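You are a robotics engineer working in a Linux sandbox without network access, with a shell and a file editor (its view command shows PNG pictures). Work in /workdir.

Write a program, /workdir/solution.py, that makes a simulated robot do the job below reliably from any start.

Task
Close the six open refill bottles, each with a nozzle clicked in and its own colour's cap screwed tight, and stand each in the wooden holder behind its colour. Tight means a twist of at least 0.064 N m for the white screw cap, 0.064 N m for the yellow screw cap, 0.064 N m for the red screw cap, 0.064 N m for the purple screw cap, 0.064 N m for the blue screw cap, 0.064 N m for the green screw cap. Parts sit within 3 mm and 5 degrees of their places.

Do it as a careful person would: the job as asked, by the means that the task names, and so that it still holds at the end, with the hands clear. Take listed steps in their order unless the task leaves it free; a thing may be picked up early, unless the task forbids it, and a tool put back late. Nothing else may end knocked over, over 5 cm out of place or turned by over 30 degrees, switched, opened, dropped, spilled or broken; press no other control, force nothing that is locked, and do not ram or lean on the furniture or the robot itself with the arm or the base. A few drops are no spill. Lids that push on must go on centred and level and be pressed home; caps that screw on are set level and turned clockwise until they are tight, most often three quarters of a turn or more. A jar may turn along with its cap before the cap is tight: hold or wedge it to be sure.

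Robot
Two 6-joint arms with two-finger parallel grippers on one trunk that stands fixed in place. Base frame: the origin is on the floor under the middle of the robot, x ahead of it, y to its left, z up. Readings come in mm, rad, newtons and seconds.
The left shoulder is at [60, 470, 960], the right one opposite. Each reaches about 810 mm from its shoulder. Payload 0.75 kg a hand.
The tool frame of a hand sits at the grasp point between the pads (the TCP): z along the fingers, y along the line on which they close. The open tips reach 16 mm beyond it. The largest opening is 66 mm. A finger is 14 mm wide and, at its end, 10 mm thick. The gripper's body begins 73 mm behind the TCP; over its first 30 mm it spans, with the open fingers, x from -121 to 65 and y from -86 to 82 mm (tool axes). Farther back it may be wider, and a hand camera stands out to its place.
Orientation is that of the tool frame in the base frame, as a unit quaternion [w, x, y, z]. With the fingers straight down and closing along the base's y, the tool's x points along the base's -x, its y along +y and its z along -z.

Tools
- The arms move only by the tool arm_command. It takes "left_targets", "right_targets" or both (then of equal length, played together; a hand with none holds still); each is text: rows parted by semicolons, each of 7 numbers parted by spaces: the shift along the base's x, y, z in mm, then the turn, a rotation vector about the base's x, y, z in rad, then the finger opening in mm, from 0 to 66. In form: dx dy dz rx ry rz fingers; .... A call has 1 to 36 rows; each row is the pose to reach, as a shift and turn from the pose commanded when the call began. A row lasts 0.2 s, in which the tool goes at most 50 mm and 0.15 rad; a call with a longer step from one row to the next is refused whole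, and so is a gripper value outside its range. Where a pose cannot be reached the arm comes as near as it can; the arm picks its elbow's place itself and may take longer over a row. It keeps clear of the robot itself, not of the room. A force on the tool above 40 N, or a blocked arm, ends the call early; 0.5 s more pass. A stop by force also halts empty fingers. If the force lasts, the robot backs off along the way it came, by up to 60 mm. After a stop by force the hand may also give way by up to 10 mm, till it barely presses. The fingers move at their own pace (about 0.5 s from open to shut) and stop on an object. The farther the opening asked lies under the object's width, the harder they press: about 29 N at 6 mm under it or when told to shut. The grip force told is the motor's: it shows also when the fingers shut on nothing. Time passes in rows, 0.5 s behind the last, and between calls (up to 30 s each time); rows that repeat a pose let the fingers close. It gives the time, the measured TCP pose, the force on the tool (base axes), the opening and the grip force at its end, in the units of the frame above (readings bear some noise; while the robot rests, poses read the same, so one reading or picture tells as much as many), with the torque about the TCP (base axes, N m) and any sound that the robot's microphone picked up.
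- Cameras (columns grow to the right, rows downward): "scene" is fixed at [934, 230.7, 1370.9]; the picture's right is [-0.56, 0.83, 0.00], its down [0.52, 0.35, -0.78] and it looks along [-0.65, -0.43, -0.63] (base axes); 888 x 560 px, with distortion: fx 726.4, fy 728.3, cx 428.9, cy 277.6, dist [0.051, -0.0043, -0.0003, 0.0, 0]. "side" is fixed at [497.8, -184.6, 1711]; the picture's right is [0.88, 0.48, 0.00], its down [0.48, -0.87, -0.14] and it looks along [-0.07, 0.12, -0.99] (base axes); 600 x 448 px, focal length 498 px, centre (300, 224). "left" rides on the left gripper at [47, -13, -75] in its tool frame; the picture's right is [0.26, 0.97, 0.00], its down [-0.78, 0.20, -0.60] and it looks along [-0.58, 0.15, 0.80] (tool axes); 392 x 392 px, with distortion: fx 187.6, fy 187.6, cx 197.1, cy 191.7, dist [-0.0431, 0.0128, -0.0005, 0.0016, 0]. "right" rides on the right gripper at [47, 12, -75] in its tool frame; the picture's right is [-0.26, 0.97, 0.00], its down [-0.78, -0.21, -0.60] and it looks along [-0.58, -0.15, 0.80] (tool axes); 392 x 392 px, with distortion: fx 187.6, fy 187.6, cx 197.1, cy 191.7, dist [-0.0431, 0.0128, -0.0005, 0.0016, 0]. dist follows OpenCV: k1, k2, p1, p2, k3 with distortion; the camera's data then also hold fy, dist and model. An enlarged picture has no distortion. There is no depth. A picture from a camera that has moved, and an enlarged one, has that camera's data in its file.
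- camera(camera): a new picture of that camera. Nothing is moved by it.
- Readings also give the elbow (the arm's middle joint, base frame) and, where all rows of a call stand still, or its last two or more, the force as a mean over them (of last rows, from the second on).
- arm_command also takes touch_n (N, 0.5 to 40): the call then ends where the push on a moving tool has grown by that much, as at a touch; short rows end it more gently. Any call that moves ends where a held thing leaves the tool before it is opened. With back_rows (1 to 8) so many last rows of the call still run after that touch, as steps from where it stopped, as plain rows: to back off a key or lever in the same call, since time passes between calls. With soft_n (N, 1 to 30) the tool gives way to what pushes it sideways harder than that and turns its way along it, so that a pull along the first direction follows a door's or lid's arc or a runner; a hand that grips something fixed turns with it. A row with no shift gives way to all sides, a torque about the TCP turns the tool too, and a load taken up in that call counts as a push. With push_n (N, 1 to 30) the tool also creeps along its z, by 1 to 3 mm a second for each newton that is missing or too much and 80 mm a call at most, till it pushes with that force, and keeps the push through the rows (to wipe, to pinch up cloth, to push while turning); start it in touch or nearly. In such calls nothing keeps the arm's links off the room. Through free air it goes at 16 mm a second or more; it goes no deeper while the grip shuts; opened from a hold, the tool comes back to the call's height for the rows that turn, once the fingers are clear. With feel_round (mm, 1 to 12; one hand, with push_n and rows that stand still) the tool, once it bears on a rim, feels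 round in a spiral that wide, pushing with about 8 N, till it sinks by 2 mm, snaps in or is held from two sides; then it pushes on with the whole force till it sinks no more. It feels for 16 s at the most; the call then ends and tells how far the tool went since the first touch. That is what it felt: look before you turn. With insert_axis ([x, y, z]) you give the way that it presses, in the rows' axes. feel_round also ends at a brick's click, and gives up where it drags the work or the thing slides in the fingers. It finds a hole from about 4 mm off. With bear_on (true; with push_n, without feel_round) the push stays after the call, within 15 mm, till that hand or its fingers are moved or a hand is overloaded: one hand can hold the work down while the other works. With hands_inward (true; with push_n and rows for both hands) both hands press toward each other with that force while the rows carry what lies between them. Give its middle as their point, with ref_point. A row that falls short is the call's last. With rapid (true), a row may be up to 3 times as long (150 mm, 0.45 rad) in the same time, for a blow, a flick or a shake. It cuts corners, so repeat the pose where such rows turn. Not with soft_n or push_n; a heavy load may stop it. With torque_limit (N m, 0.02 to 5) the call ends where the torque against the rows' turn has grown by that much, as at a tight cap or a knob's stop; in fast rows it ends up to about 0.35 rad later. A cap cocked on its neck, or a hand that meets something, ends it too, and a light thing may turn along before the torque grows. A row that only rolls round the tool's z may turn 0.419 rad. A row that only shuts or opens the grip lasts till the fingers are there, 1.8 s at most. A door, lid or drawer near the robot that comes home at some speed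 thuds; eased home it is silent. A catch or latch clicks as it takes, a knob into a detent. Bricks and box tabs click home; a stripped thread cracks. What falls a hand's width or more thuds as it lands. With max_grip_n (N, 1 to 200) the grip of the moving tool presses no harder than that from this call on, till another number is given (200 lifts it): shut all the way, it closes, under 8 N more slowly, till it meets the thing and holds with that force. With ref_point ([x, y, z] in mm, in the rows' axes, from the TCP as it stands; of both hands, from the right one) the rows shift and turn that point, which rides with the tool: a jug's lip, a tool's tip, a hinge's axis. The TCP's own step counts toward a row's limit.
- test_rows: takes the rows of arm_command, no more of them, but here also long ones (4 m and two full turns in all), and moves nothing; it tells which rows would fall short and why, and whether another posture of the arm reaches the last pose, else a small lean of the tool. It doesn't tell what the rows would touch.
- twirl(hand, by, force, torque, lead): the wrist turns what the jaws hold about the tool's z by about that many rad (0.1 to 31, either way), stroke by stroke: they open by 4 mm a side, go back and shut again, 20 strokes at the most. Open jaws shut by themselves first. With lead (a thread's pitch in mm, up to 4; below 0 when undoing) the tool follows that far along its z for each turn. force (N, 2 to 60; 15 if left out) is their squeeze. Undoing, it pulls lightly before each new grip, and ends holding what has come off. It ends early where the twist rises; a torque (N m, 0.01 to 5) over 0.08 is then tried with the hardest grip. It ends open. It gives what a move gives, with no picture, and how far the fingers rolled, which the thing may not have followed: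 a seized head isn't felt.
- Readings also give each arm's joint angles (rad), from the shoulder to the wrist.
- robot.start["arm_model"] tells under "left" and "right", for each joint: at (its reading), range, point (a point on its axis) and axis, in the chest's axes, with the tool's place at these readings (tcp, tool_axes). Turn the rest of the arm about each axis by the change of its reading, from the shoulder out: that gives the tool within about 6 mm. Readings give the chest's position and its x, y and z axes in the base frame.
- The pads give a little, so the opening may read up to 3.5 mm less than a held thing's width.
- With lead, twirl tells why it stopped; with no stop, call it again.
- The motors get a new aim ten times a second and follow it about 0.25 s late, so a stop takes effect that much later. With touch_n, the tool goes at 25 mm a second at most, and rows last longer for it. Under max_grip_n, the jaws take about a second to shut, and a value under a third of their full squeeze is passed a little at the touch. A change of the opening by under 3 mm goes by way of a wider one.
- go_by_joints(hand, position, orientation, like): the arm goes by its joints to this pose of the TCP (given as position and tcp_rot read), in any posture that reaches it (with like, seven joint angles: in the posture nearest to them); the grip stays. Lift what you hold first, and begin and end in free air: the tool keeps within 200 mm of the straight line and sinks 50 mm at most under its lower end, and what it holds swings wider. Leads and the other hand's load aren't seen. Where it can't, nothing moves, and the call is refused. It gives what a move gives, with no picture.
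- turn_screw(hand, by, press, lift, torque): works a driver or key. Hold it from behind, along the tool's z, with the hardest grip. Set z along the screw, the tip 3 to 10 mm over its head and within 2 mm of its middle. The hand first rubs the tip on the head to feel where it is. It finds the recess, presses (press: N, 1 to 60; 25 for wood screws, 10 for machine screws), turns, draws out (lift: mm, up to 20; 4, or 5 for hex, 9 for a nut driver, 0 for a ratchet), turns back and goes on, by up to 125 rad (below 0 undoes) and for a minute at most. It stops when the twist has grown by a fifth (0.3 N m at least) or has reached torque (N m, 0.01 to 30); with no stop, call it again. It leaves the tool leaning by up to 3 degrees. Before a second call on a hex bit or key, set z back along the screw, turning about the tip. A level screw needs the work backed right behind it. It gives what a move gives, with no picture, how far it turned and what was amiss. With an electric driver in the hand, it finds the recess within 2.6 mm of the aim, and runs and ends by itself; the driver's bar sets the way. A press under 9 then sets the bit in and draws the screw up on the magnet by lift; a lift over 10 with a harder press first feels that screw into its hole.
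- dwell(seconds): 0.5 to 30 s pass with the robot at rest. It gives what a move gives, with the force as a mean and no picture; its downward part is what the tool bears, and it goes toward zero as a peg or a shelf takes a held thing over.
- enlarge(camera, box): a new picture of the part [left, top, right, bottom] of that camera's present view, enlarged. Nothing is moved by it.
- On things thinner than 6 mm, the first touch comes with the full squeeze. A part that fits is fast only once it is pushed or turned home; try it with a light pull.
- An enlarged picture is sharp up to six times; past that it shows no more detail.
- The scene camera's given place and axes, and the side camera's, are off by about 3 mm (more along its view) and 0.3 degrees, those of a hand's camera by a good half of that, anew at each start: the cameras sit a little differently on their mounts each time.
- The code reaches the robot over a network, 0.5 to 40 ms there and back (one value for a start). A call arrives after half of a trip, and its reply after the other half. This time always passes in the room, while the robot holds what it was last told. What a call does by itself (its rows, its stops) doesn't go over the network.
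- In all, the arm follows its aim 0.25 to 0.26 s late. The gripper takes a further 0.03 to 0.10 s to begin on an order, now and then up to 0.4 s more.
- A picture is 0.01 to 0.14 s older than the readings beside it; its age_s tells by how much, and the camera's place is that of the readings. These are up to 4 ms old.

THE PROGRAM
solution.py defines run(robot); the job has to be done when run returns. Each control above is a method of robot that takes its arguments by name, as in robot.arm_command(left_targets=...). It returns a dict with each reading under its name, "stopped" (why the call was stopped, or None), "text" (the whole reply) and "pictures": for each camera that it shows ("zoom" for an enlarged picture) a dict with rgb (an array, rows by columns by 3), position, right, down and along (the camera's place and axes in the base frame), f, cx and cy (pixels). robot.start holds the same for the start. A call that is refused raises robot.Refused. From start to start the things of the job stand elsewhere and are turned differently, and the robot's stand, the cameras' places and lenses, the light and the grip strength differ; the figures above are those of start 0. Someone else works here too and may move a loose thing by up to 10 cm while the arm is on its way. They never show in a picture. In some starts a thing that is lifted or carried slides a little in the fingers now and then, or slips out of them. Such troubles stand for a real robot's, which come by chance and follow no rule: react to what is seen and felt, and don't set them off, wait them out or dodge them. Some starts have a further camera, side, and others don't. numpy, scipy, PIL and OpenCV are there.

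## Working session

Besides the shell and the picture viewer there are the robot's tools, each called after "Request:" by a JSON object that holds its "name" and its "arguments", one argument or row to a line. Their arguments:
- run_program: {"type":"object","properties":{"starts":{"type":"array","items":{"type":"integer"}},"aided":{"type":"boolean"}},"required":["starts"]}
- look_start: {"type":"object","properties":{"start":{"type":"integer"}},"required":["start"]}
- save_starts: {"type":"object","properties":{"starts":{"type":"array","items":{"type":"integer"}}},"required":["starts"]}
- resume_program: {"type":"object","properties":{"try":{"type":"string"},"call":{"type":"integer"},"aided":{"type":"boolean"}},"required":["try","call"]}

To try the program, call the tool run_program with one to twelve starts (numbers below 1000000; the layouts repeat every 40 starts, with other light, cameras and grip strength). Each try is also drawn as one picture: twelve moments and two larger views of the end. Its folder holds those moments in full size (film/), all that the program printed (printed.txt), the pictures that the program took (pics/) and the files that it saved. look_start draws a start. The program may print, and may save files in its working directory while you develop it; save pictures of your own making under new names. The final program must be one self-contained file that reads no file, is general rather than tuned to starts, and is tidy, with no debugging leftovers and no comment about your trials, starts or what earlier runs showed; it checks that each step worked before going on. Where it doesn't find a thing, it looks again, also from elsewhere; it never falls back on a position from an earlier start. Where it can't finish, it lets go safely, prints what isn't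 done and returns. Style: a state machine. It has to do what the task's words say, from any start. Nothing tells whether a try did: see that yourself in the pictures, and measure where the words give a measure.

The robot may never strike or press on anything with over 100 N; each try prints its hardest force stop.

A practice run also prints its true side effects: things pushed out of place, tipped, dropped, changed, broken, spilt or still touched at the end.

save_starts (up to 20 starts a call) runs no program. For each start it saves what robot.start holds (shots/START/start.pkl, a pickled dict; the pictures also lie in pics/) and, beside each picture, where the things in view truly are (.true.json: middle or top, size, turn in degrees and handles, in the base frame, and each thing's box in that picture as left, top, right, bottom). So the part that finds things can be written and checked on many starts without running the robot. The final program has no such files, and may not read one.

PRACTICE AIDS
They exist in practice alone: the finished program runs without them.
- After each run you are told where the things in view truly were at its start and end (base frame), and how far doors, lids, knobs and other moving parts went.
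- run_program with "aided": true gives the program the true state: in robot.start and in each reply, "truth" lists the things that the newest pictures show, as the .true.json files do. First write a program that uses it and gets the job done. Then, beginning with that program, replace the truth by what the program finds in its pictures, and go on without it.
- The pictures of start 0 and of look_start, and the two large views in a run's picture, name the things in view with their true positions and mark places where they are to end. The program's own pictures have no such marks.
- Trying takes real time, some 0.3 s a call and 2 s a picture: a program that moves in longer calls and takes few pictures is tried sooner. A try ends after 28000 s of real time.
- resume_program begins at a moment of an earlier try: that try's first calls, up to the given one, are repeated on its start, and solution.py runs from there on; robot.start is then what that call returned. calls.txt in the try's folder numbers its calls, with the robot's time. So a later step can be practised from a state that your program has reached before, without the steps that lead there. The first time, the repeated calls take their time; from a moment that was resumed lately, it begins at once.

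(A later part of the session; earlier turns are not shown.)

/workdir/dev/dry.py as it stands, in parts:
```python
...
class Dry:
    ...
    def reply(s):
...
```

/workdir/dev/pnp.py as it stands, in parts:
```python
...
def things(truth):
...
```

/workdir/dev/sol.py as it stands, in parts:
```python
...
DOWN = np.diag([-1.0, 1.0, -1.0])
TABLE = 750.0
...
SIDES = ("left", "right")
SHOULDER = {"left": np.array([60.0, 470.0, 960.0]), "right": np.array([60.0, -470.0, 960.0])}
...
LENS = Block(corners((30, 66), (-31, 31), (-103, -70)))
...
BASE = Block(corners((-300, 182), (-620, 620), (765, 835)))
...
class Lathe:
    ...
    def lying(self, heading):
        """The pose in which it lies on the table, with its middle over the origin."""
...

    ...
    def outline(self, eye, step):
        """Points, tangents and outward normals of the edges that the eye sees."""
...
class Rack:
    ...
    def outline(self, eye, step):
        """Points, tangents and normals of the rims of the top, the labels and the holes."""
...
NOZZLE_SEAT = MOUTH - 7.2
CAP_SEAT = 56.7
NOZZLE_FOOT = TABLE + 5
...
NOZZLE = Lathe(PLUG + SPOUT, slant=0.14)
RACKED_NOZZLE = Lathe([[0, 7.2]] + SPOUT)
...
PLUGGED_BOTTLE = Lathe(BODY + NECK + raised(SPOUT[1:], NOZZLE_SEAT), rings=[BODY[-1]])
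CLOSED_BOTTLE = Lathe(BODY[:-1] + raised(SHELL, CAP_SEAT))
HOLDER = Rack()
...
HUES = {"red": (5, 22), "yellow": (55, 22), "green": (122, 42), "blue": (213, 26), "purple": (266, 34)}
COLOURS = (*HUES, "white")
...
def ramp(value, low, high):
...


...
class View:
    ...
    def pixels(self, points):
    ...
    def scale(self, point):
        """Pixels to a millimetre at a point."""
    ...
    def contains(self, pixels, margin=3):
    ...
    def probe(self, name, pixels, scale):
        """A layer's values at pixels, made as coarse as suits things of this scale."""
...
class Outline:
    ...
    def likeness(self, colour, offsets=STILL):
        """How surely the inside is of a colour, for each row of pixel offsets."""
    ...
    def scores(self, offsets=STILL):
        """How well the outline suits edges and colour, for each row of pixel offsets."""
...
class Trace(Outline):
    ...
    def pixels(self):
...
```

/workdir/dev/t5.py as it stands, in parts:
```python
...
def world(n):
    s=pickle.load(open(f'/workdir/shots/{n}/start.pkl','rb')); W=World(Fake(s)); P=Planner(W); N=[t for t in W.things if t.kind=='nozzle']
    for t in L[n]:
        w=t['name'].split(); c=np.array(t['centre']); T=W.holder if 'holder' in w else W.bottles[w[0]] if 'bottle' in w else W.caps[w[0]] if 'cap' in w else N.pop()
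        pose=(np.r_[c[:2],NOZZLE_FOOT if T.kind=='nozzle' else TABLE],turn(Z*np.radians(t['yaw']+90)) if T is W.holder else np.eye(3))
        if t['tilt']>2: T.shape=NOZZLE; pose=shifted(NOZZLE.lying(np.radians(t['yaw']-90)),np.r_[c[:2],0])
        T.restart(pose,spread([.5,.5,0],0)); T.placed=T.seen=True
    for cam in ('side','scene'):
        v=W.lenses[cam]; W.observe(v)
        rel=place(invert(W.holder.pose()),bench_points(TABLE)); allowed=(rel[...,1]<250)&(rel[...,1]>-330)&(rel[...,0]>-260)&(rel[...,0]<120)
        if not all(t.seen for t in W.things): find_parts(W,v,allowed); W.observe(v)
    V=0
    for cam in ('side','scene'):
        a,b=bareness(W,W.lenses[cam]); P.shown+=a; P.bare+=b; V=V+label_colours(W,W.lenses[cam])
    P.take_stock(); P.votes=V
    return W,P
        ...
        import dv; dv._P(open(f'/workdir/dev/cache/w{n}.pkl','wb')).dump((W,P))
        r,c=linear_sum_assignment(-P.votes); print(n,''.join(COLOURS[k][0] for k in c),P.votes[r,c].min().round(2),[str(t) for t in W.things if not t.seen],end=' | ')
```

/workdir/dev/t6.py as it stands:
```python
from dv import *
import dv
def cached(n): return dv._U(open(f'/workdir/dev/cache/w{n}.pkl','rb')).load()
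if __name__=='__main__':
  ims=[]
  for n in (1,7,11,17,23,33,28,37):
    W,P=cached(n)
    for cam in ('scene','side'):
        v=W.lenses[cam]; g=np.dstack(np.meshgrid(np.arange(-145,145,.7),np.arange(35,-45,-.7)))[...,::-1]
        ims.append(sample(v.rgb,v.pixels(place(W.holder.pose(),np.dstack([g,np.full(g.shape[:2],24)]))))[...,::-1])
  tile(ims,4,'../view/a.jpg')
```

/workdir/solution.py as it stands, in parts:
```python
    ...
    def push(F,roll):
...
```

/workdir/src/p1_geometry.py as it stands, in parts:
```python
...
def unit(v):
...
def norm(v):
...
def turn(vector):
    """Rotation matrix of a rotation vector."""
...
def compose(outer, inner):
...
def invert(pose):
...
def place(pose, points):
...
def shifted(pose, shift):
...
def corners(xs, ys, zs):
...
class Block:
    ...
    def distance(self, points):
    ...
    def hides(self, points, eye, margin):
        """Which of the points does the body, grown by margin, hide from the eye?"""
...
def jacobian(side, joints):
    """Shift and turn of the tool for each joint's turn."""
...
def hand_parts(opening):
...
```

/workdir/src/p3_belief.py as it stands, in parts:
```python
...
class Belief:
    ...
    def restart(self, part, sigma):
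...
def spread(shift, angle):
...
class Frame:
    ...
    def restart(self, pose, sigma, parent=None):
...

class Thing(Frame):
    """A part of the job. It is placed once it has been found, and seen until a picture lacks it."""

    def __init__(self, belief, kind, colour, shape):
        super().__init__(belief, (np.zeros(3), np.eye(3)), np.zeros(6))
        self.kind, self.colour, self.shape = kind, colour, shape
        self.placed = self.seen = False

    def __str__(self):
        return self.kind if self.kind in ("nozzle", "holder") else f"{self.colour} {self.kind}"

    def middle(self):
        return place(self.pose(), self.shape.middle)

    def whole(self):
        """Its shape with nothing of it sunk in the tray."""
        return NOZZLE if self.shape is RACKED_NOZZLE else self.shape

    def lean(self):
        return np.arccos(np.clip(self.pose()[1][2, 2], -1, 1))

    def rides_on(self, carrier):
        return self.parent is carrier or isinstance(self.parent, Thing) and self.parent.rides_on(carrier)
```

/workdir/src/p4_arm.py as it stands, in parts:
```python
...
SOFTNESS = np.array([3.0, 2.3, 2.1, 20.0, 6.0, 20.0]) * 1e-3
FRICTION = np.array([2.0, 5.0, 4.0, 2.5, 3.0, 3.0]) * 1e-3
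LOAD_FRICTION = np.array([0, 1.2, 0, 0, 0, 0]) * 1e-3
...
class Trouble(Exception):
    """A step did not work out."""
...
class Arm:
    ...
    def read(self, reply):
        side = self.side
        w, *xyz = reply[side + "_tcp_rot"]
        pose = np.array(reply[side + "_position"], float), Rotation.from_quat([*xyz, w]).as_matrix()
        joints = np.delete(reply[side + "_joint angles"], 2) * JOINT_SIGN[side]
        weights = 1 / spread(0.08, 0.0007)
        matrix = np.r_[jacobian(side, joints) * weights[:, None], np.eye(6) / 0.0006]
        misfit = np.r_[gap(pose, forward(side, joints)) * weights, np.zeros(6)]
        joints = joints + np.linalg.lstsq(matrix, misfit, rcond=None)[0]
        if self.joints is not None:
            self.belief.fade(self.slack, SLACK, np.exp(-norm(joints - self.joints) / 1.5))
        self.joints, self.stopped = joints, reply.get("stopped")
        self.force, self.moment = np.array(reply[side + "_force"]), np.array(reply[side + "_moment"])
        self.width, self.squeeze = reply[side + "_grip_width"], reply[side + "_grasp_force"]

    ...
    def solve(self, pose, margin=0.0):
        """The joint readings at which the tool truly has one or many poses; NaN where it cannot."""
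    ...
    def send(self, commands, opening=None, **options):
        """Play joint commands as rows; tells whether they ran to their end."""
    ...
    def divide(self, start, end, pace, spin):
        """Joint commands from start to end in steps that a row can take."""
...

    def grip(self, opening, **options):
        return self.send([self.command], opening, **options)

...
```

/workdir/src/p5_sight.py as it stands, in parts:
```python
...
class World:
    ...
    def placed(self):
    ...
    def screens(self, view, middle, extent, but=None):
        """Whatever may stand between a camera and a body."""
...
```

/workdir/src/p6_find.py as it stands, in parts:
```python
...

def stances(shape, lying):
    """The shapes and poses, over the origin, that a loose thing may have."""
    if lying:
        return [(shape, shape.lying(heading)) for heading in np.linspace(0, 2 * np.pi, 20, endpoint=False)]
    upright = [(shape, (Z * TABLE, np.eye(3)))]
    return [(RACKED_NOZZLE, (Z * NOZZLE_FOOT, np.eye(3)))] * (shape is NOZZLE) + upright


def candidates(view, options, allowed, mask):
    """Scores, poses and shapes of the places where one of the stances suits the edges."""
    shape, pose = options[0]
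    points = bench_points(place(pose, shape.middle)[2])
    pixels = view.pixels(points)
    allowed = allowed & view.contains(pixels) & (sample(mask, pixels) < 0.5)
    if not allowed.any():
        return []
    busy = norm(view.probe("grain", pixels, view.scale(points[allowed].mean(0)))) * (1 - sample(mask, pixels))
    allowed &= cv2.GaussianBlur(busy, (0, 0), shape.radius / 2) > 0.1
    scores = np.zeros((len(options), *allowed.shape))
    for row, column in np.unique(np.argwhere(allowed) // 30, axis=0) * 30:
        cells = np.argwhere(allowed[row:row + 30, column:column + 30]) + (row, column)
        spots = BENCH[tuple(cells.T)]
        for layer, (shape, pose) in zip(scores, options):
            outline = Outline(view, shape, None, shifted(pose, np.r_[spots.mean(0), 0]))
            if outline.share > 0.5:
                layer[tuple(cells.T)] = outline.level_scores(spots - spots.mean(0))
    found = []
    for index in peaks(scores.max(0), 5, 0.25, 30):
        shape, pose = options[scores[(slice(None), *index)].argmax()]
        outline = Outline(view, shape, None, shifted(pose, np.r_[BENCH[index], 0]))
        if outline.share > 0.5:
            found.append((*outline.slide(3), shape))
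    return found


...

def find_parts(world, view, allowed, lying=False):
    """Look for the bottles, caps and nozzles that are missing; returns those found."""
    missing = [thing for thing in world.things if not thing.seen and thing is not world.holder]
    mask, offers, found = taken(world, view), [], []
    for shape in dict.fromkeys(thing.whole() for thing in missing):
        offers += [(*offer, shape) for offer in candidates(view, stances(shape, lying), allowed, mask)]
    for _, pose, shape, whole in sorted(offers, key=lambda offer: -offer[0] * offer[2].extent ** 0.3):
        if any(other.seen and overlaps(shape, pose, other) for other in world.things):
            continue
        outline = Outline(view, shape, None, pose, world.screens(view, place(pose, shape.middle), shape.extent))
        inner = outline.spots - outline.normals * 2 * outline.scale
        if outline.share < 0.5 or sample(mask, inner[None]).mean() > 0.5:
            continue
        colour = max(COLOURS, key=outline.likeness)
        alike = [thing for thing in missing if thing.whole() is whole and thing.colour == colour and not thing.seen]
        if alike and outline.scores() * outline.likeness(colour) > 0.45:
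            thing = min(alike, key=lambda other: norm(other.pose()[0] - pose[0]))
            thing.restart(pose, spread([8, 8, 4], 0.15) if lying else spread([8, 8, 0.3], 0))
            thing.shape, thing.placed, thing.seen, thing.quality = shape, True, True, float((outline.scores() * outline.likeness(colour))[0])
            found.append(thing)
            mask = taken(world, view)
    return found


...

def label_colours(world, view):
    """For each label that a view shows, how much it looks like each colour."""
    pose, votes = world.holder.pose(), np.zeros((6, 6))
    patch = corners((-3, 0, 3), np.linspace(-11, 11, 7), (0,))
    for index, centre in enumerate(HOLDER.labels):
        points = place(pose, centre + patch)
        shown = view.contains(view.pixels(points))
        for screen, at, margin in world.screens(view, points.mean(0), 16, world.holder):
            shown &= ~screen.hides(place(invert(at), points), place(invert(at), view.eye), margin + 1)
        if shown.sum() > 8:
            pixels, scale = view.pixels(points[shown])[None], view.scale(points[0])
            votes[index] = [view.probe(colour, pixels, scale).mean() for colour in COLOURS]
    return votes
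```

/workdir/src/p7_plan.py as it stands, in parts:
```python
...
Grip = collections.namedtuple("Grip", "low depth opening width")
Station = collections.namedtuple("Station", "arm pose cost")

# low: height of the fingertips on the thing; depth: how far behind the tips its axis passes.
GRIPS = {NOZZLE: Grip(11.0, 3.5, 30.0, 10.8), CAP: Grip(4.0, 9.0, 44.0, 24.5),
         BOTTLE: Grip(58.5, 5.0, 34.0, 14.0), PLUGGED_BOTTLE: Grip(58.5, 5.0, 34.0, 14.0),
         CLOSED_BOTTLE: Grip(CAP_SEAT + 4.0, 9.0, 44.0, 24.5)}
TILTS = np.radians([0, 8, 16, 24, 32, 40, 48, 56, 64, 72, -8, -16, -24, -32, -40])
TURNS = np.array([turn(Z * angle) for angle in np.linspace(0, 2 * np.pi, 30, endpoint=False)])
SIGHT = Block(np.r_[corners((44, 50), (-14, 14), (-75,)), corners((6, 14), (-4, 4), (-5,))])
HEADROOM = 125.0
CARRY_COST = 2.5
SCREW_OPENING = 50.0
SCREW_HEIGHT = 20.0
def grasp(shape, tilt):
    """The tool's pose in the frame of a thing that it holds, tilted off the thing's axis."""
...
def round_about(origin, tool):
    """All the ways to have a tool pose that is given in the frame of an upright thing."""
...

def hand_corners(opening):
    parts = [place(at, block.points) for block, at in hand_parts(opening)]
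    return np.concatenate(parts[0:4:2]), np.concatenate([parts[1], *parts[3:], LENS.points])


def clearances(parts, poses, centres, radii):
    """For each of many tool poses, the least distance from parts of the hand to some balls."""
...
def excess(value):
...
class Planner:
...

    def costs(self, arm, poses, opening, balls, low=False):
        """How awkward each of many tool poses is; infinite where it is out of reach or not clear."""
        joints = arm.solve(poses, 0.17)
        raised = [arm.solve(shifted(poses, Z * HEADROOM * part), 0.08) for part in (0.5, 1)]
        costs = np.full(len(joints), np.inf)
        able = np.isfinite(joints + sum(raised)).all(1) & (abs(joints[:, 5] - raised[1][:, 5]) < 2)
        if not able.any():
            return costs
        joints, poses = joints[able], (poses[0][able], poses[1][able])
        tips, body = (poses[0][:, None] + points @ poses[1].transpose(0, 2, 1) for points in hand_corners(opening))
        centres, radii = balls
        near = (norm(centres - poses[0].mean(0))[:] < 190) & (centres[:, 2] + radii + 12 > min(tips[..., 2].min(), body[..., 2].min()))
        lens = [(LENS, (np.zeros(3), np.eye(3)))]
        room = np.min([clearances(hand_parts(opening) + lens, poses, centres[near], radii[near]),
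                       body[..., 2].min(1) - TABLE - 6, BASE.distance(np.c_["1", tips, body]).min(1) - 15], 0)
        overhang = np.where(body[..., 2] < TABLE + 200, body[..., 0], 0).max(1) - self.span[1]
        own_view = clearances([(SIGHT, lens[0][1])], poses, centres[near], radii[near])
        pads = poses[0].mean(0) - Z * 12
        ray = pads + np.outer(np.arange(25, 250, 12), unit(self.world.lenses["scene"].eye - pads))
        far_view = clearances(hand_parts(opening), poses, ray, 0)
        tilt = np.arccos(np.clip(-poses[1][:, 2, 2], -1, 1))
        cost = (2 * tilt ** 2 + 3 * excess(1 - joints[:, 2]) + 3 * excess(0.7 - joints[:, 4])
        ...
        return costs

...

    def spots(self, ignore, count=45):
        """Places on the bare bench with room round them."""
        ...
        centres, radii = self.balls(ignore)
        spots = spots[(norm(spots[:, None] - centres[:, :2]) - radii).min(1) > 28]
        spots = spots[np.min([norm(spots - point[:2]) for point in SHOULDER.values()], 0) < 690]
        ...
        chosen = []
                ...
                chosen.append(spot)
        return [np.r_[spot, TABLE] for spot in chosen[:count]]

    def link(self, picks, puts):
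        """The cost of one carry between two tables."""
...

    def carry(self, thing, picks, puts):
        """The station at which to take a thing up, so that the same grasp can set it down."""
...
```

View /workdir/view/a.jpg

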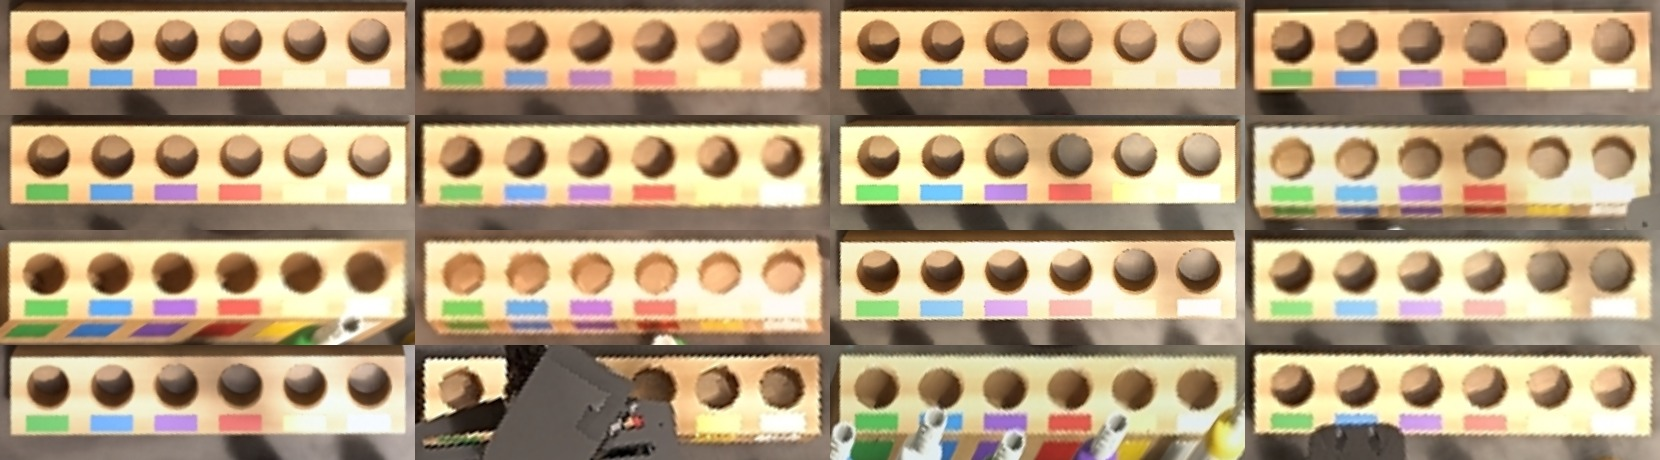

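```bash
cd /workdir; python3 - <<'E'
s=open('src/p6_find.py').read()
i=s.index('def label_colours')
s=s[:i]+'''def label_samples(world, view):
    """For each of the holder's labels, the sum of red, green and blue in a view, and the count."""
    pose, sums = world.holder.pose(), np.zeros((6, 4))
    patch = corners((-3, 0, 3), np.linspace(-11, 11, 7), (0,))
    for index, centre in enumerate(HOLDER.labels):
        points = place(pose, centre + patch)
        shown = view.contains(view.pixels(points))
        for screen, at, margin in world.screens(view, points.mean(0), 16, world.holder):
            shown &= ~screen.hides(place(invert(at), points), place(invert(at), view.eye), margin + 1)
        if shown.sum() > 8:
            rgb = view.probe("rgb", view.pixels(points[shown])[None], view.scale(points[0]))[0]
            sums[index] = np.r_[np.median(rgb, 0), 1]
    return sums


def label_order(sums):
    """Which hole belongs to each colour: the match that best explains how the labels differ."""
    pure = np.array([np.cos(np.radians(hue - np.array([0, 120, 240]))) for hue, _ in HUES.values()] + [0 * Z])
    holes, colours = linear_sum_assignment(-(sums[:, :3] / np.maximum(sums[:, 3:], 1)) @ pure.T)
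    return {COLOURS[colour]: hole for hole, colour in zip(holes, colours)}


'''
s=s.replace("def find_parts(world, view, allowed, lying=False):","def find_parts(world, view, missing, allowed, lying):")
s=s.replace('''    missing = [thing for thing in world.things if not thing.seen and thing is not world.holder]
''','')
s=s.replace('''        offers += [(*offer, shape) for offer in candidates(view, stances(shape, lying), allowed, mask)]''','''        for options in (standing(shape), fallen(shape))[:1 + lying]:
            offers += [(*offer, shape) for offer in candidates(view, options, allowed, mask)]''')
i,j=s.index('def stances'),s.index('def candidates')
s=s[:i]+'''def standing(shape):
    """The shapes and poses, over the origin, that a thing has on the bench or in the tray."""
    racked = [(RACKED_NOZZLE, (Z * NOZZLE_FOOT, np.eye(3)))] if shape is NOZZLE else []
    return racked + [(shape, (Z * TABLE, np.eye(3)))]


def fallen(shape):
    return [(shape, shape.lying(heading)) for heading in np.linspace(0, 2 * np.pi, 20, endpoint=False)]


'''+s[j:]
i,j=s.index('        if alike and outline.scores()'),s.index('            found.append(thing)')
s=s[:i]+'''        if alike and outline.scores() * outline.likeness(colour) > (0.55 if colour == "white" else 0.45):
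            thing = min(alike, key=lambda other: norm(other.pose()[0] - pose[0]))
            thing.shape = shape
            thing.turn_up(pose, spread([6, 6, 0.3], 0) if pose[1][2, 2] > 0.9 else spread([6, 6, 3], [0.04, 0.04, 0.15]))
'''+s[j:]
open('src/p6_find.py','w').write(s)

s=open('src/p3_belief.py').read()
i=s.index('class Thing(Frame)')
s=s[:i]+'''class Thing(Frame):
    """A part of the job: placed once it has been found, and seen until pictures lack it."""

    def __init__(self, belief, kind, colour, shape):
        super().__init__(belief, (np.zeros(3), np.eye(3)), np.zeros(6))
        self.kind, self.colour, self.shape = kind, colour, shape
        self.placed = self.seen = False
        self.witnesses, self.misses = [], 0

    def __str__(self):
        return self.kind if self.kind in ("nozzle", "holder") else f"{self.colour} {self.kind}"

    def middle(self):
        return place(self.pose(), self.shape.middle)

    def whole(self):
        """Its shape with nothing of it sunk in the tray."""
        return NOZZLE if self.shape is RACKED_NOZZLE else self.shape

    def lean(self):
        return np.arccos(np.clip(self.pose()[1][2, 2], -1, 1))

    def rides_on(self, carrier):
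        return self.parent is carrier or isinstance(self.parent, Thing) and self.parent.rides_on(carrier)

    def turn_up(self, pose, sigma):
        """It has been found anew, by itself on the bench."""
        self.restart(pose, sigma)
        self.placed = self.seen = True
        self.witnesses, self.misses = [], 0

    def loosen(self, sigma):
        self.belief.loosen(self.part, sigma)

    def confirm(self, eye):
        """A picture from this place shows it where it is thought to be."""
        self.seen, self.misses = True, 0
        if all(unit(eye - self.middle()) @ way < 0.96 for way in self.witnesses):
            self.witnesses.append(unit(eye - self.middle()))

    def miss(self):
        """A picture that should show it does not."""
        self.misses += 1
        self.seen &= self.misses < min(2, len(self.witnesses))


'''
open('src/p3_belief.py','w').write(s)

s=open('src/p4_arm.py').read()
s=s.replace('''reply.get("stopped")
''','''reply.get("stopped")
        self.snapped = "snap" in reply.get("text", "").partition("heard")[2]
''')
s=s.replace('''    def grip(self, opening, **options):''','''    def push(self, shift, force, roll=0.0):
        """Shift and turn the tool by a little, and make it bear down with a force."""
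        rates = jacobian(self.side, self.joints)
        change = np.linalg.solve(rates, shift) - GIVE * rates[2] * 0.8 * (force - self.force[2])
        change[5] += roll
        self.heading = np.zeros(6)
        return self.send(self.divide(self.command, self.command + change, 6, 0.14))

    def grip(self, opening, **options):''')
s=s.replace('''FRICTION = np.array([2.0''','''GIVE = np.array([3.0, 2.6, 3.8, 20.0, 8.0, 0.0]) * 1e-6
FRICTION = np.array([2.0''',1)
open('src/p4_arm.py','w').write(s)

s=open('src/p7_plan.py').read()
s=s.replace("TILTS = np.radians([0, 8, 16, 24, 32, 40, 48, 56, 64, 72, -8, -16, -24, -32, -40])","TILTS = np.radians(np.arange(-104, 105, 8))")
s=s.replace('''Station = collections.namedtuple("Station", "arm pose cost")
''','''Station = collections.namedtuple("Station", "arm pose cost")
Carry = collections.namedtuple("Carry", "thing station goal cost")
''')
s=s.replace('''def hand_corners(opening):''','''def lying_grasp(shape, pose, tilt):
    """The tool's pose that grasps a lying thing from above; NaN where the bench is in the way."""
    along = pose[1][:, 2]
    across = unit(np.cross(Z, along)) * (1 if tilt > 0 else -1)
    tool = compose((pose[0], np.c_[np.cross(across, along), across, along]), grasp(shape, tilt))
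    sunk = TABLE + 0.7 - place(tool, hand_corners(0)[0])[:, 2].min()
    return shifted(tool, Z * (max(sunk, 0) if sunk < 2 and abs(tilt) > 0.6 else np.nan))


def stacked(poses):
    return tuple(np.array(column) for column in zip(*poses))


def standing_grasps(shape, origin):
    """Tool poses, by tilt and turn, that hold a thing standing here."""
    return stacked([round_about(origin + (0 if abs(tilt) < 1.3 else np.nan), grasp(shape, tilt)) for tilt in TILTS])


def laying_grasps(shape, spot):
    """Tool poses, by tilt and heading, that hold a thing lying here."""
    return stacked([round_about(spot * [1, 1, 0], lying_grasp(shape, shape.lying(0), tilt)) for tilt in TILTS])


def pick_grasps(thing):
    if thing.lean() < 0.7:
        return standing_grasps(thing.whole(), thing.pose()[0])
    return tuple(part[:, None] for part in stacked([lying_grasp(thing.whole(), thing.pose(), tilt) for tilt in TILTS]))


def hand_corners(opening):
    """The corners of the finger blades, and those of the rest of the hand."""''')
i,j=s.index('    def costs(self'),s.index('    def spots(self')
s=s[:i]+'''    def costs(self, arm, poses, opening, balls):
        """How awkward each of many tool poses is; infinite where it is out of reach or not clear."""
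        tips, body = (poses[0][..., None, :] + points @ poses[1].swapaxes(-1, -2) for points in hand_corners(opening))
        joints, halfway, raised = (arm.solve(shifted(poses, Z * HEADROOM * part), margin)
                                   for part, margin in ((0, 0.17), (0.5, 0.08), (1, 0.08)))
        able = (abs(joints - halfway) + abs(raised - halfway) < 1.5).all(-1) & (body[..., 2].min(-1) > TABLE + 8)
        costs = np.full(able.shape, np.inf)
        if not able.any():
            return costs
        joints, tips, body, poses = joints[able], tips[able], body[able], (poses[0][able], poses[1][able])
        centres, radii = balls
        near = norm(centres - poses[0].mean(0)) < 200
        centres, radii, whole = centres[near], radii[near], (np.zeros(3), np.eye(3))
        room = np.min([clearances(hand_parts(opening) + [(LENS, whole)], poses, centres, radii),
                       body[..., 2].min(1) - TABLE - 4, BASE.distance(np.hstack([tips, body])).min(1) - 15], 0)
        overhang = np.where(body[..., 2] < TABLE + 200, body[..., 0], 0).max(1) - self.span[1]
        pads = poses[0].mean(0) - Z * 12
        ray = pads + np.outer(np.arange(25, 250, 12), unit(self.world.lenses["scene"].eye - pads))
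        hidden = (0.6 * ramp(clearances([(SIGHT, whole)], poses, centres, radii), 4, -2)
                  + 0.5 * ramp(clearances(hand_parts(opening), poses, ray, 0), 12, 0))
        tilt = np.arccos(np.clip(-poses[1][:, 2, 2], -1, 1))
        strain = (3 * excess(1 - joints[:, 2]) + 3 * excess(0.7 - joints[:, 4])
                  + 0.2 * joints[:, 3] ** 2 + 0.02 * joints[:, 5] ** 2)
        cost = 2 * tilt ** 2 + strain + hidden + excess(12 - room) / 20 + excess(overhang - 55) / 2000
        costs[able] = np.where(room > 2.5, cost, np.inf)
        return costs

    def station(self, arm, poses, opening, ignore):
        """The best of many tool poses."""
        costs = self.costs(arm, poses, opening, self.balls(ignore))
        best = costs.argmin()
        return Station(arm, (poses[0][best], poses[1][best]), costs[best])

    def table(self, poses, shape, ignore):
        """The costs of grasps, by arm, tilt and turn."""
        balls = self.balls(ignore)
        return np.array([self.costs(arm, poses, GRIPS[shape].opening, balls) for arm in self.world.arms.values()])

    def pick_table(self, thing):
        partners = [thing.parent] if thing.parent in self.world.bottles.values() else []
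        return self.table(pick_grasps(thing), thing.whole(), [thing, *partners])

    def put_table(self, shape, origin, ignore):
        return self.table(standing_grasps(shape, origin), shape, ignore)

    def screw_costs(self, origin, ignore):
        """For each arm, how awkward it is to turn a cap right round on a bottle that stands here."""
        poses, costs = round_about(origin, (Z * (CAP_SEAT + SCREW_HEIGHT), DOWN)), []
        for arm in self.world.arms.values():
            able = np.isfinite(arm.solve(poses, 0.3)).all(1)
            ways = self.costs(arm, poses, SCREW_OPENING, self.balls(ignore))[able]
            costs.append(0.7 * ways.min() + 0.3 * ways.max() if able.sum() > 23 else np.inf)
        return np.array(costs)

'''+s[j:]
i=s.index('    def link(self')
s=s[:i]+'''    def carry(self, thing, picks, puts, goal, later=0.0):
        """The cheapest way to take a thing up so that the same grasp can set it down."""
        total = picks + puts.min(2, keepdims=True)
        side, *way = np.unravel_index(total.argmin(), total.shape)
        pose = tuple(part[tuple(way)] for part in pick_grasps(thing))
        station = Station(self.world.arms[SIDES[side]], pose, picks[(side, *way)])
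        return Carry(thing, station, goal, total.min() + CARRY_COST + later)

    def direct(self, thing, goal):
        puts = self.put_table(thing.whole(), goal.origin(), [thing, *goal.partners])
        return self.carry(thing, self.pick_table(thing), puts, goal)

    def route(self, thing, goal):
        """The first carry on the cheapest way to a goal, with a halt on the bench if that helps."""
        shape, picks = thing.whole(), self.pick_table(thing)
        puts = self.put_table(shape, goal.origin(), [thing, *goal.partners])
        ways = [self.carry(thing, picks, puts, goal)]
        if ways[0].cost > 4 * CARRY_COST and np.isfinite(picks.min() + puts.min()):
            for spot in self.spots([thing]):
                halts = self.put_table(shape, spot, [thing])
                ways.append(self.carry(thing, picks, halts, Spot(spot), link(halts, puts) + CARRY_COST))
            if thing.lean() > 0.7 and np.isinf(min(way.cost for way in ways)):
                ways += self.layings(thing, picks, puts)
        return min(ways, key=lambda way: way.cost)

    def layings(self, thing, picks, puts):
        """Carries that lay a lying thing down again so that it can be stood up from there."""
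        ways = []
        for spot in self.spots([thing], room=thing.shape.extent + 12)[:20]:
            poses = laying_grasps(thing.whole(), spot)
            halts = self.table(poses, thing.whole(), [thing])
            onward = np.minimum((halts + puts.min(2, keepdims=True)).min((0, 1)), 4 * CARRY_COST + halts[:, 19:22].min((0, 1)))
            total = picks.min(2, keepdims=True) + halts + onward
            _, tilt, heading = best = np.unravel_index(total.argmin(), total.shape)
            only = np.full(halts.shape, np.inf)
            only[best] = halts[best]
            bed = Spot(spot, laid=(poses[0][tilt, heading], poses[1][tilt, heading]))
            ways.append(self.carry(thing, picks, only, bed, onward[heading] + 2 * CARRY_COST))
        return ways

    def workplace(self, bottle, cap, hole):
        """The spot to screw a bottle's cap on at; None if it is best left where it stands."""
        picks, cap_picks = self.pick_table(bottle), self.pick_table(cap)
        shelves = self.put_table(CLOSED_BOTTLE, hole.origin(), [bottle, cap])
        ways = []
        for spot in [None] * int(bottle.lean() < 0.2) + self.spots([bottle]):
            origin = bottle.pose()[0] if spot is None else spot
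            cost = self.screw_costs(origin, [bottle]).min()
            if np.isfinite(cost):
                here = self.put_table(CLOSED_BOTTLE, origin, [bottle])
                cost += min(link(cap_picks, here), 4 * CARRY_COST) + min(link(here, shelves), 6 * CARRY_COST)
                ways.append((cost + (0 if spot is None else min(link(picks, here), 6 * CARRY_COST) + CARRY_COST), spot))
        if not ways:
            raise Trouble(f"there is no place to screw the cap on the {bottle}")
        return min(ways, key=lambda way: way[0])[1]


def link(picks, puts):
    """The cost of one carry between two tables of grasps."""
    return (picks.min(2) + puts.min(2)).min() + CARRY_COST


class Spot:
    """A goal on the bench. A thing that is to lie there has its tool pose given."""
    carrier, partners = None, ()

    def __init__(self, point, laid=None):
        self.point, self.laid = point, laid

    def origin(self):
        return self.point


class Socket:
    """A goal on another thing: a bottle's mouth or neck, or a hole of the holder."""
    laid = None

    def __init__(self, carrier, point):
        self.carrier, self.point = carrier, point
        self.partners = (carrier,) if carrier.kind == "bottle" else ()

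    def origin(self):
        return place(self.carrier.pose(), self.point)


'''
s=s.replace("def spots(self, ignore, count=45):","def spots(self, ignore, room=28.0):").replace("- radii).min(1) > 28]","- radii).min(1) > room]").replace("chosen[:count]","chosen[:45]")
open('src/p7_plan.py','w').write(s)
s=open('dev/t5.py').read()
s=s.replace("find_parts(W,v,allowed)","find_parts(W,v,[t for t in W.things if not t.seen],allowed,False)").replace("label_colours","label_samples").replace("r,c=linear_sum_assignment(-P.votes); print(n,''.join(COLOURS[k][0] for k in c),P.votes[r,c].min().round(2),","print(n,''.join(c[0] for c in label_order(P.votes)),")
open('dev/t5.py','w').write(s)
E
python3 dev/build.py; cd dev;  (python3 t5.py "range(20)" > /tmp/a.txt & python3 t5.py "range(20,40)" > /tmp/b.txt; wait); cat /tmp/a.txt /tmp/b.txt
cat > t7.py <<'E'
from t6 import *
def tag(c):
    if not np.isfinite(c.cost): return 'X'
    R=c.station.pose[1]; return '%s%d%s(%.0f)'%(c.station.arm.side[0],round(np.degrees(np.arccos(min(1,-R[2,2])))*np.sign(-R[2,0]+1e-6)),'' if c.goal.carrier else ('L' if c.goal.laid else '>'),c.cost)
def move(P,t,goal,log):
    for k in range(3):
        c=P.route(t,goal); log.append(tag(c))
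        if not np.isfinite(c.cost): return False
        t.shape=t.whole()
        if c.goal.laid: t.restart(compose(c.goal.laid,compose(invert(c.station.pose),t.pose())),np.zeros(6))
        else: t.restart((c.goal.origin(),np.eye(3)),np.zeros(6))
        if c.goal is goal: return True
for n in eval(sys.argv[1]):
    W,P=cached(n); t0=time.time(); holes={c:Socket(W.holder,HOLDER.holes[k]-Z*19) for c,k in label_order(P.votes).items()}
    order=sorted(holes,key=lambda c:-min(norm(holes[c].origin()-s) for s in SHOULDER.values())); out=[]
    for c in order:
        B,C=W.bottles[c],W.caps[c]; log=[c[0]+':']; g=Socket(B,Z*NOZZLE_SEAT)
        NN=[t for t in W.placed() if t.kind=='nozzle']
        if NN:
            N=min(NN,key=lambda t:(P.direct(t,g).cost,P.pick_table(t).min()))
            move(P,N,g,log); W.things.remove(N)
        B.shape=PLUGGED_BOTTLE
        try: s=P.workplace(B,C,holes[c])
        except Trouble: s=None; log.append('NOPLACE')
        if s is not None: log.append('M'); move(P,B,Spot(s),log)
        log.append('C'); move(P,C,Socket(B,Z*62),log); W.things.remove(C); B.shape=CLOSED_BOTTLE
        log.append('S%.0f'%P.screw_costs(B.pose()[0],[B]).min()); move(P,B,holes[c],log); out.append(' '.join(log))
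    print(n,W.holder.pose()[0][:2].round(),'%.0fs'%(time.time()-t0),' | '.join(out),flush=True)
E
(python3 t7.py "(0,21,16,18)" > /tmp/a.txt & python3 t7.py "(13,27,31,37)" > /tmp/b.txt; wait); cat /tmp/a.txt /tmp/b.txt
```

```text
0 gbpryw [] | 1 gbpryw [] | 2 gbpryw ['nozzle'] | 3 gbpryw [] | 4 gbpryw [] | 5 gbpryw [] | 6 gbpryw [] | 7 gbpryw [] | 8 gbpryw [] | 9 gbpryw [] | 10 gbpryw [] | 11 gbpryw [] | 12 gbpryw [] | 13 gbpryw [] | 14 gbpryw [] | 15 gbpryw [] | 16 gbpryw [] | 17 gbpryw [] | 18 gbpryw [] | 19 gbpryw [] | 20 gbpryw [] | 21 gbpryw [] | 22 gbpryw [] | 23 gbpryw [] | 24 gbpryw [] | 25 gbpryw ['nozzle'] | 26 gbpryw [] | 27 gbpryw [] | 28 gbpryw [] | 29 gbpryw [] | 30 gbpryw [] | 31 gbpryw [] | 32 gbpryw [] | 33 gbpryw [] | 34 gbpryw [] | 35 gbpryw [] | 36 gbpryw [] | 37 gwpryb [] | 38 gbpryw [] | 39 gbpryw [] | 0 [582. -60.] 25s y: r40(9) M l-8>(3) C r32(4) S0 r40(5) | r: r0(7) C r-32(5) S0 r32(4) | w: r0(7) M r32>(4) C l-16(3) S0 l-32(4) | p: r-8(7) M r32>(4) C r32(4) S0 r32(4) | b: r0(7) C r8(3) S0 r-16(3) | g: X M r32>(4) C r32(4) S0 r32(4)
21 [ 633. -103.] 22s w: r8(7) M r8>(3) C r8(3) S0 l56(8) | y: r32>(16) l32(4) M l48>(7) C r0(3) S0 r48(7) | r: r0(7) C r16(3) S0 r-40(5) | p: r-32(9) M r-24>(4) C r8(3) S0 r32(5) | b: r-8(8) C r0(3) S0 r24(4) | g: X M r24>(4) C r0(3) S0 r-16(4)
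16 [484. -39.] 48s r: r0(7) C r24(4) S0 r-16(3) | y: r-32(8) C r-24(4) S0 l-16(4) | p: r-16(7) C r-16(3) S0 r-16(3) | w: r0(7) C r-8(3) S0 l-32(5) | b: r0(7) C r0(3) S0 r0(3) | g: r-2L(12) r42(6) C r0(3) S0 r0(3)
18 [427.  51.] 44s b: r0(7) C r8(3) S0 r8(3) | p: r16(7) C r-16(4) S0 l8(3) | g: r8(7) C r8(3) S0 r0(3) | r: r16(8) M r0>(3) C l-8(3) S0 l0(3) | y: r32(9) C r24(4) S0 l8(3) | w: X C r8(3) S0 l-16(3)
13 [629. -66.] 24s y: r-32(9) M l-16>(3) C r40(6) S0 l56(7) | w: r-8(7) C r-8(3) S0 r-16>(12) l48(6) | r: r-8(7) C r-16(3) S1 r-40(6) | p: r-24(8) M r-24>(4) C r0(3) S0 r-32(5) | b: r-8(7) C r0(3) S0 r-32(4) | g: r-16(7) M r-16>(3) C r8(3) S0 r-24(3)
27 [426.  58.] 38s b: r0(7) C r8(3) S0 r16(3) | p: r24(7) C r24(4) S0 l8(3) | g: r-8(7) C l8(3) S0 r8(3) | r: r0(7) M r24>(3) C l0(3) S0 l0(3) | y: r-40(9) C r40(5) S0 l0(3) | w: r0(7) C l8(3) S0 l8(3)
31 [578.  45.] 30s b: r0(7) C r0(3) S0 r-40(5) | p: r40(10) C r40(5) S1 l40(5) | g: r24(8) M r24>(4) C r-8(3) S0 r32(4) | r: r0(7) M r32>(5) C l8(3) S0 l32(4) | y: r56(12) C l40(5) S0 l-16(3) | w: r-16(8) M l32>(4) C l8(3) S0 l16(3)
37 [424. -29.] 39s r: r8(7) C r8(3) S0 r8(3) | y: r16(7) C r-16(4) S0 l0(3) | p: r8(7) C r0(3) S0 r8(3) | b: r8(7) C r8(3) S0 l48(7) | w: r8(7) C r-8(3) S0 r8(3) | g: r8(7) C r0(3) S0 r8(3)
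```

```bash
cd /workdir; ls -la . src dev; wc -l src/*.py dev/*.py
```

```text
.:
total 40
drwxr-xr-x  9 agent agent 4096 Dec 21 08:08 .
drwxr-xr-x 22 root  root  4096 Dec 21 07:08 ..
drwxr-xr-x  4 agent agent 4096 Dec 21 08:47 dev
drwxr-xr-x  2 agent agent 4096 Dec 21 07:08 pics
drwxr-xr-x 20 agent agent 4096 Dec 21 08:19 runs
drwxr-xr-x 42 agent agent 4096 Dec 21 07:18 shots
-rw-r--r--  1 agent agent 1520 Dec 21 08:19 solution.py
drwxr-xr-x  2 agent agent 4096 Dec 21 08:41 src
drwxr-xr-x  3 agent agent 4096 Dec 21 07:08 start0
drwxr-xr-x  2 agent agent 4096 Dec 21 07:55 view

dev:
total 320
drwxr-xr-x 4 agent agent   4096 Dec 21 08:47 .
drwxr-xr-x 9 agent agent   4096 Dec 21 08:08 ..
drwxr-xr-x 2 agent agent   4096 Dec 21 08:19 __pycache__
-rw-r--r-- 1 agent agent   3205 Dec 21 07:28 arm2.py
-rw-r--r-- 1 agent agent   3230 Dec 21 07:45 base.py
-rw-r--r-- 1 agent agent    146 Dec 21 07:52 build.py
drwxr-xr-x 2 agent agent   4096 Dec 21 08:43 cache
-rw-r--r-- 1 agent agent   2167 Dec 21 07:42 cal.py
-rw-r--r-- 1 agent agent    691 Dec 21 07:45 cal2.py
-rw-r--r-- 1 agent agent   2515 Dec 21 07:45 cal3.py
-rw-r--r-- 1 agent agent   1301 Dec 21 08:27 col.py
-rw-r--r-- 1 agent agent   2213 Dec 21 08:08 dry.py
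-rw-r--r-- 1 agent agent   5018 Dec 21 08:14 dv.py
-rw-r--r-- 1 agent agent   1859 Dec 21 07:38 fing.py
-rw-r--r-- 1 agent agent    775 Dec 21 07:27 id1.py
-rw-r--r-- 1 agent agent    379 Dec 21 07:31 id2.py
-rw-r--r-- 1 agent agent   1214 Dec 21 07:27 kin.py
-rw-r--r-- 1 agent agent    919 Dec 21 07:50 lag1.py
-rw-r--r-- 1 agent agent    430 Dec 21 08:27 lay.py
-rw-r--r-- 1 agent agent 104508 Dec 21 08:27 layouts.pkl
-rw-r--r-- 1 agent agent   2248 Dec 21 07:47 meas.py
-rw-r--r-- 1 agent agent   1480 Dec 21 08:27 plate.py
-rw-r--r-- 1 agent agent    891 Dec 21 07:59 plot.py
-rw-r--r-- 1 agent agent   3497 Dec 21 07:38 pnp.py
-rw-r--r-- 1 agent agent   1247 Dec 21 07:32 prof.py
-rw-r--r-- 1 agent agent    707 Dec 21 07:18 sheet.py
-rw-r--r-- 1 agent agent    584 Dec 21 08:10 side1.py
-rw-r--r-- 1 agent agent  67049 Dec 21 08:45 sol.py
-rw-r--r-- 1 agent agent   1103 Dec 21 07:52 t1.py
-rw-r--r-- 1 agent agent   1401 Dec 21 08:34 t2.py
-rw-r--r-- 1 agent agent    559 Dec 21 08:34 t3.py
-rw-r--r-- 1 agent agent   1362 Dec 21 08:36 t4.py
-rw-r--r-- 1 agent agent   1616 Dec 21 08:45 t5.py
-rw-r--r-- 1 agent agent    478 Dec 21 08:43 t6.py
-rw-r--r-- 1 agent agent   1703 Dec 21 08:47 t7.py
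-rw-r--r-- 1 agent agent   1763 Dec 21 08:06 unproj.py
-rw-r--r-- 1 agent agent   6140 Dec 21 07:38 vis.py

src:
total 92
drwxr-xr-x 2 agent agent  4096 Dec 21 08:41 .
drwxr-xr-x 9 agent agent  4096 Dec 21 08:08 ..
-rw-r--r-- 1 agent agent  6831 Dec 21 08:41 p1_geometry.py
-rw-r--r-- 1 agent agent  6832 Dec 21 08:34 p2_shapes.py
-rw-r--r-- 1 agent agent  4800 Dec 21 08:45 p3_belief.py
-rw-r--r-- 1 agent agent  9410 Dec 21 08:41 p3c_views.py
-rw-r--r-- 1 agent agent  8846 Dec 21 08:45 p4_arm.py
-rw-r--r-- 1 agent agent  7590 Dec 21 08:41 p5_sight.py
-rw-r--r-- 1 agent agent  8860 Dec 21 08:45 p6_find.py
-rw-r--r-- 1 agent agent 13882 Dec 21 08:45 p7_plan.py
   180 src/p1_geometry.py
   142 src/p2_shapes.py
   127 src/p3_belief.py
   192 src/p3c_views.py
   172 src/p4_arm.py
   146 src/p5_sight.py
   172 src/p6_find.py
   269 src/p7_plan.py
    57 dev/arm2.py
    63 dev/base.py
     3 dev/build.py
    37 dev/cal.py
     9 dev/cal2.py
    40 dev/cal3.py
    20 dev/col.py
    35 dev/dry.py
    92 dev/dv.py
    31 dev/fing.py
    15 dev/id1.py
     8 dev/id2.py
    26 dev/kin.py
    17 dev/lag1.py
    11 dev/lay.py
    35 dev/meas.py
    21 dev/plate.py
    13 dev/plot.py
    61 dev/pnp.py
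    17 dev/prof.py
    17 dev/sheet.py
    10 dev/side1.py
  1398 dev/sol.py
    21 dev/t1.py
    21 dev/t2.py
     7 dev/t3.py
    19 dev/t4.py
    25 dev/t5.py
    11 dev/t6.py
    28 dev/t7.py
    25 dev/unproj.py
    94 dev/vis.py
  3687 total
```

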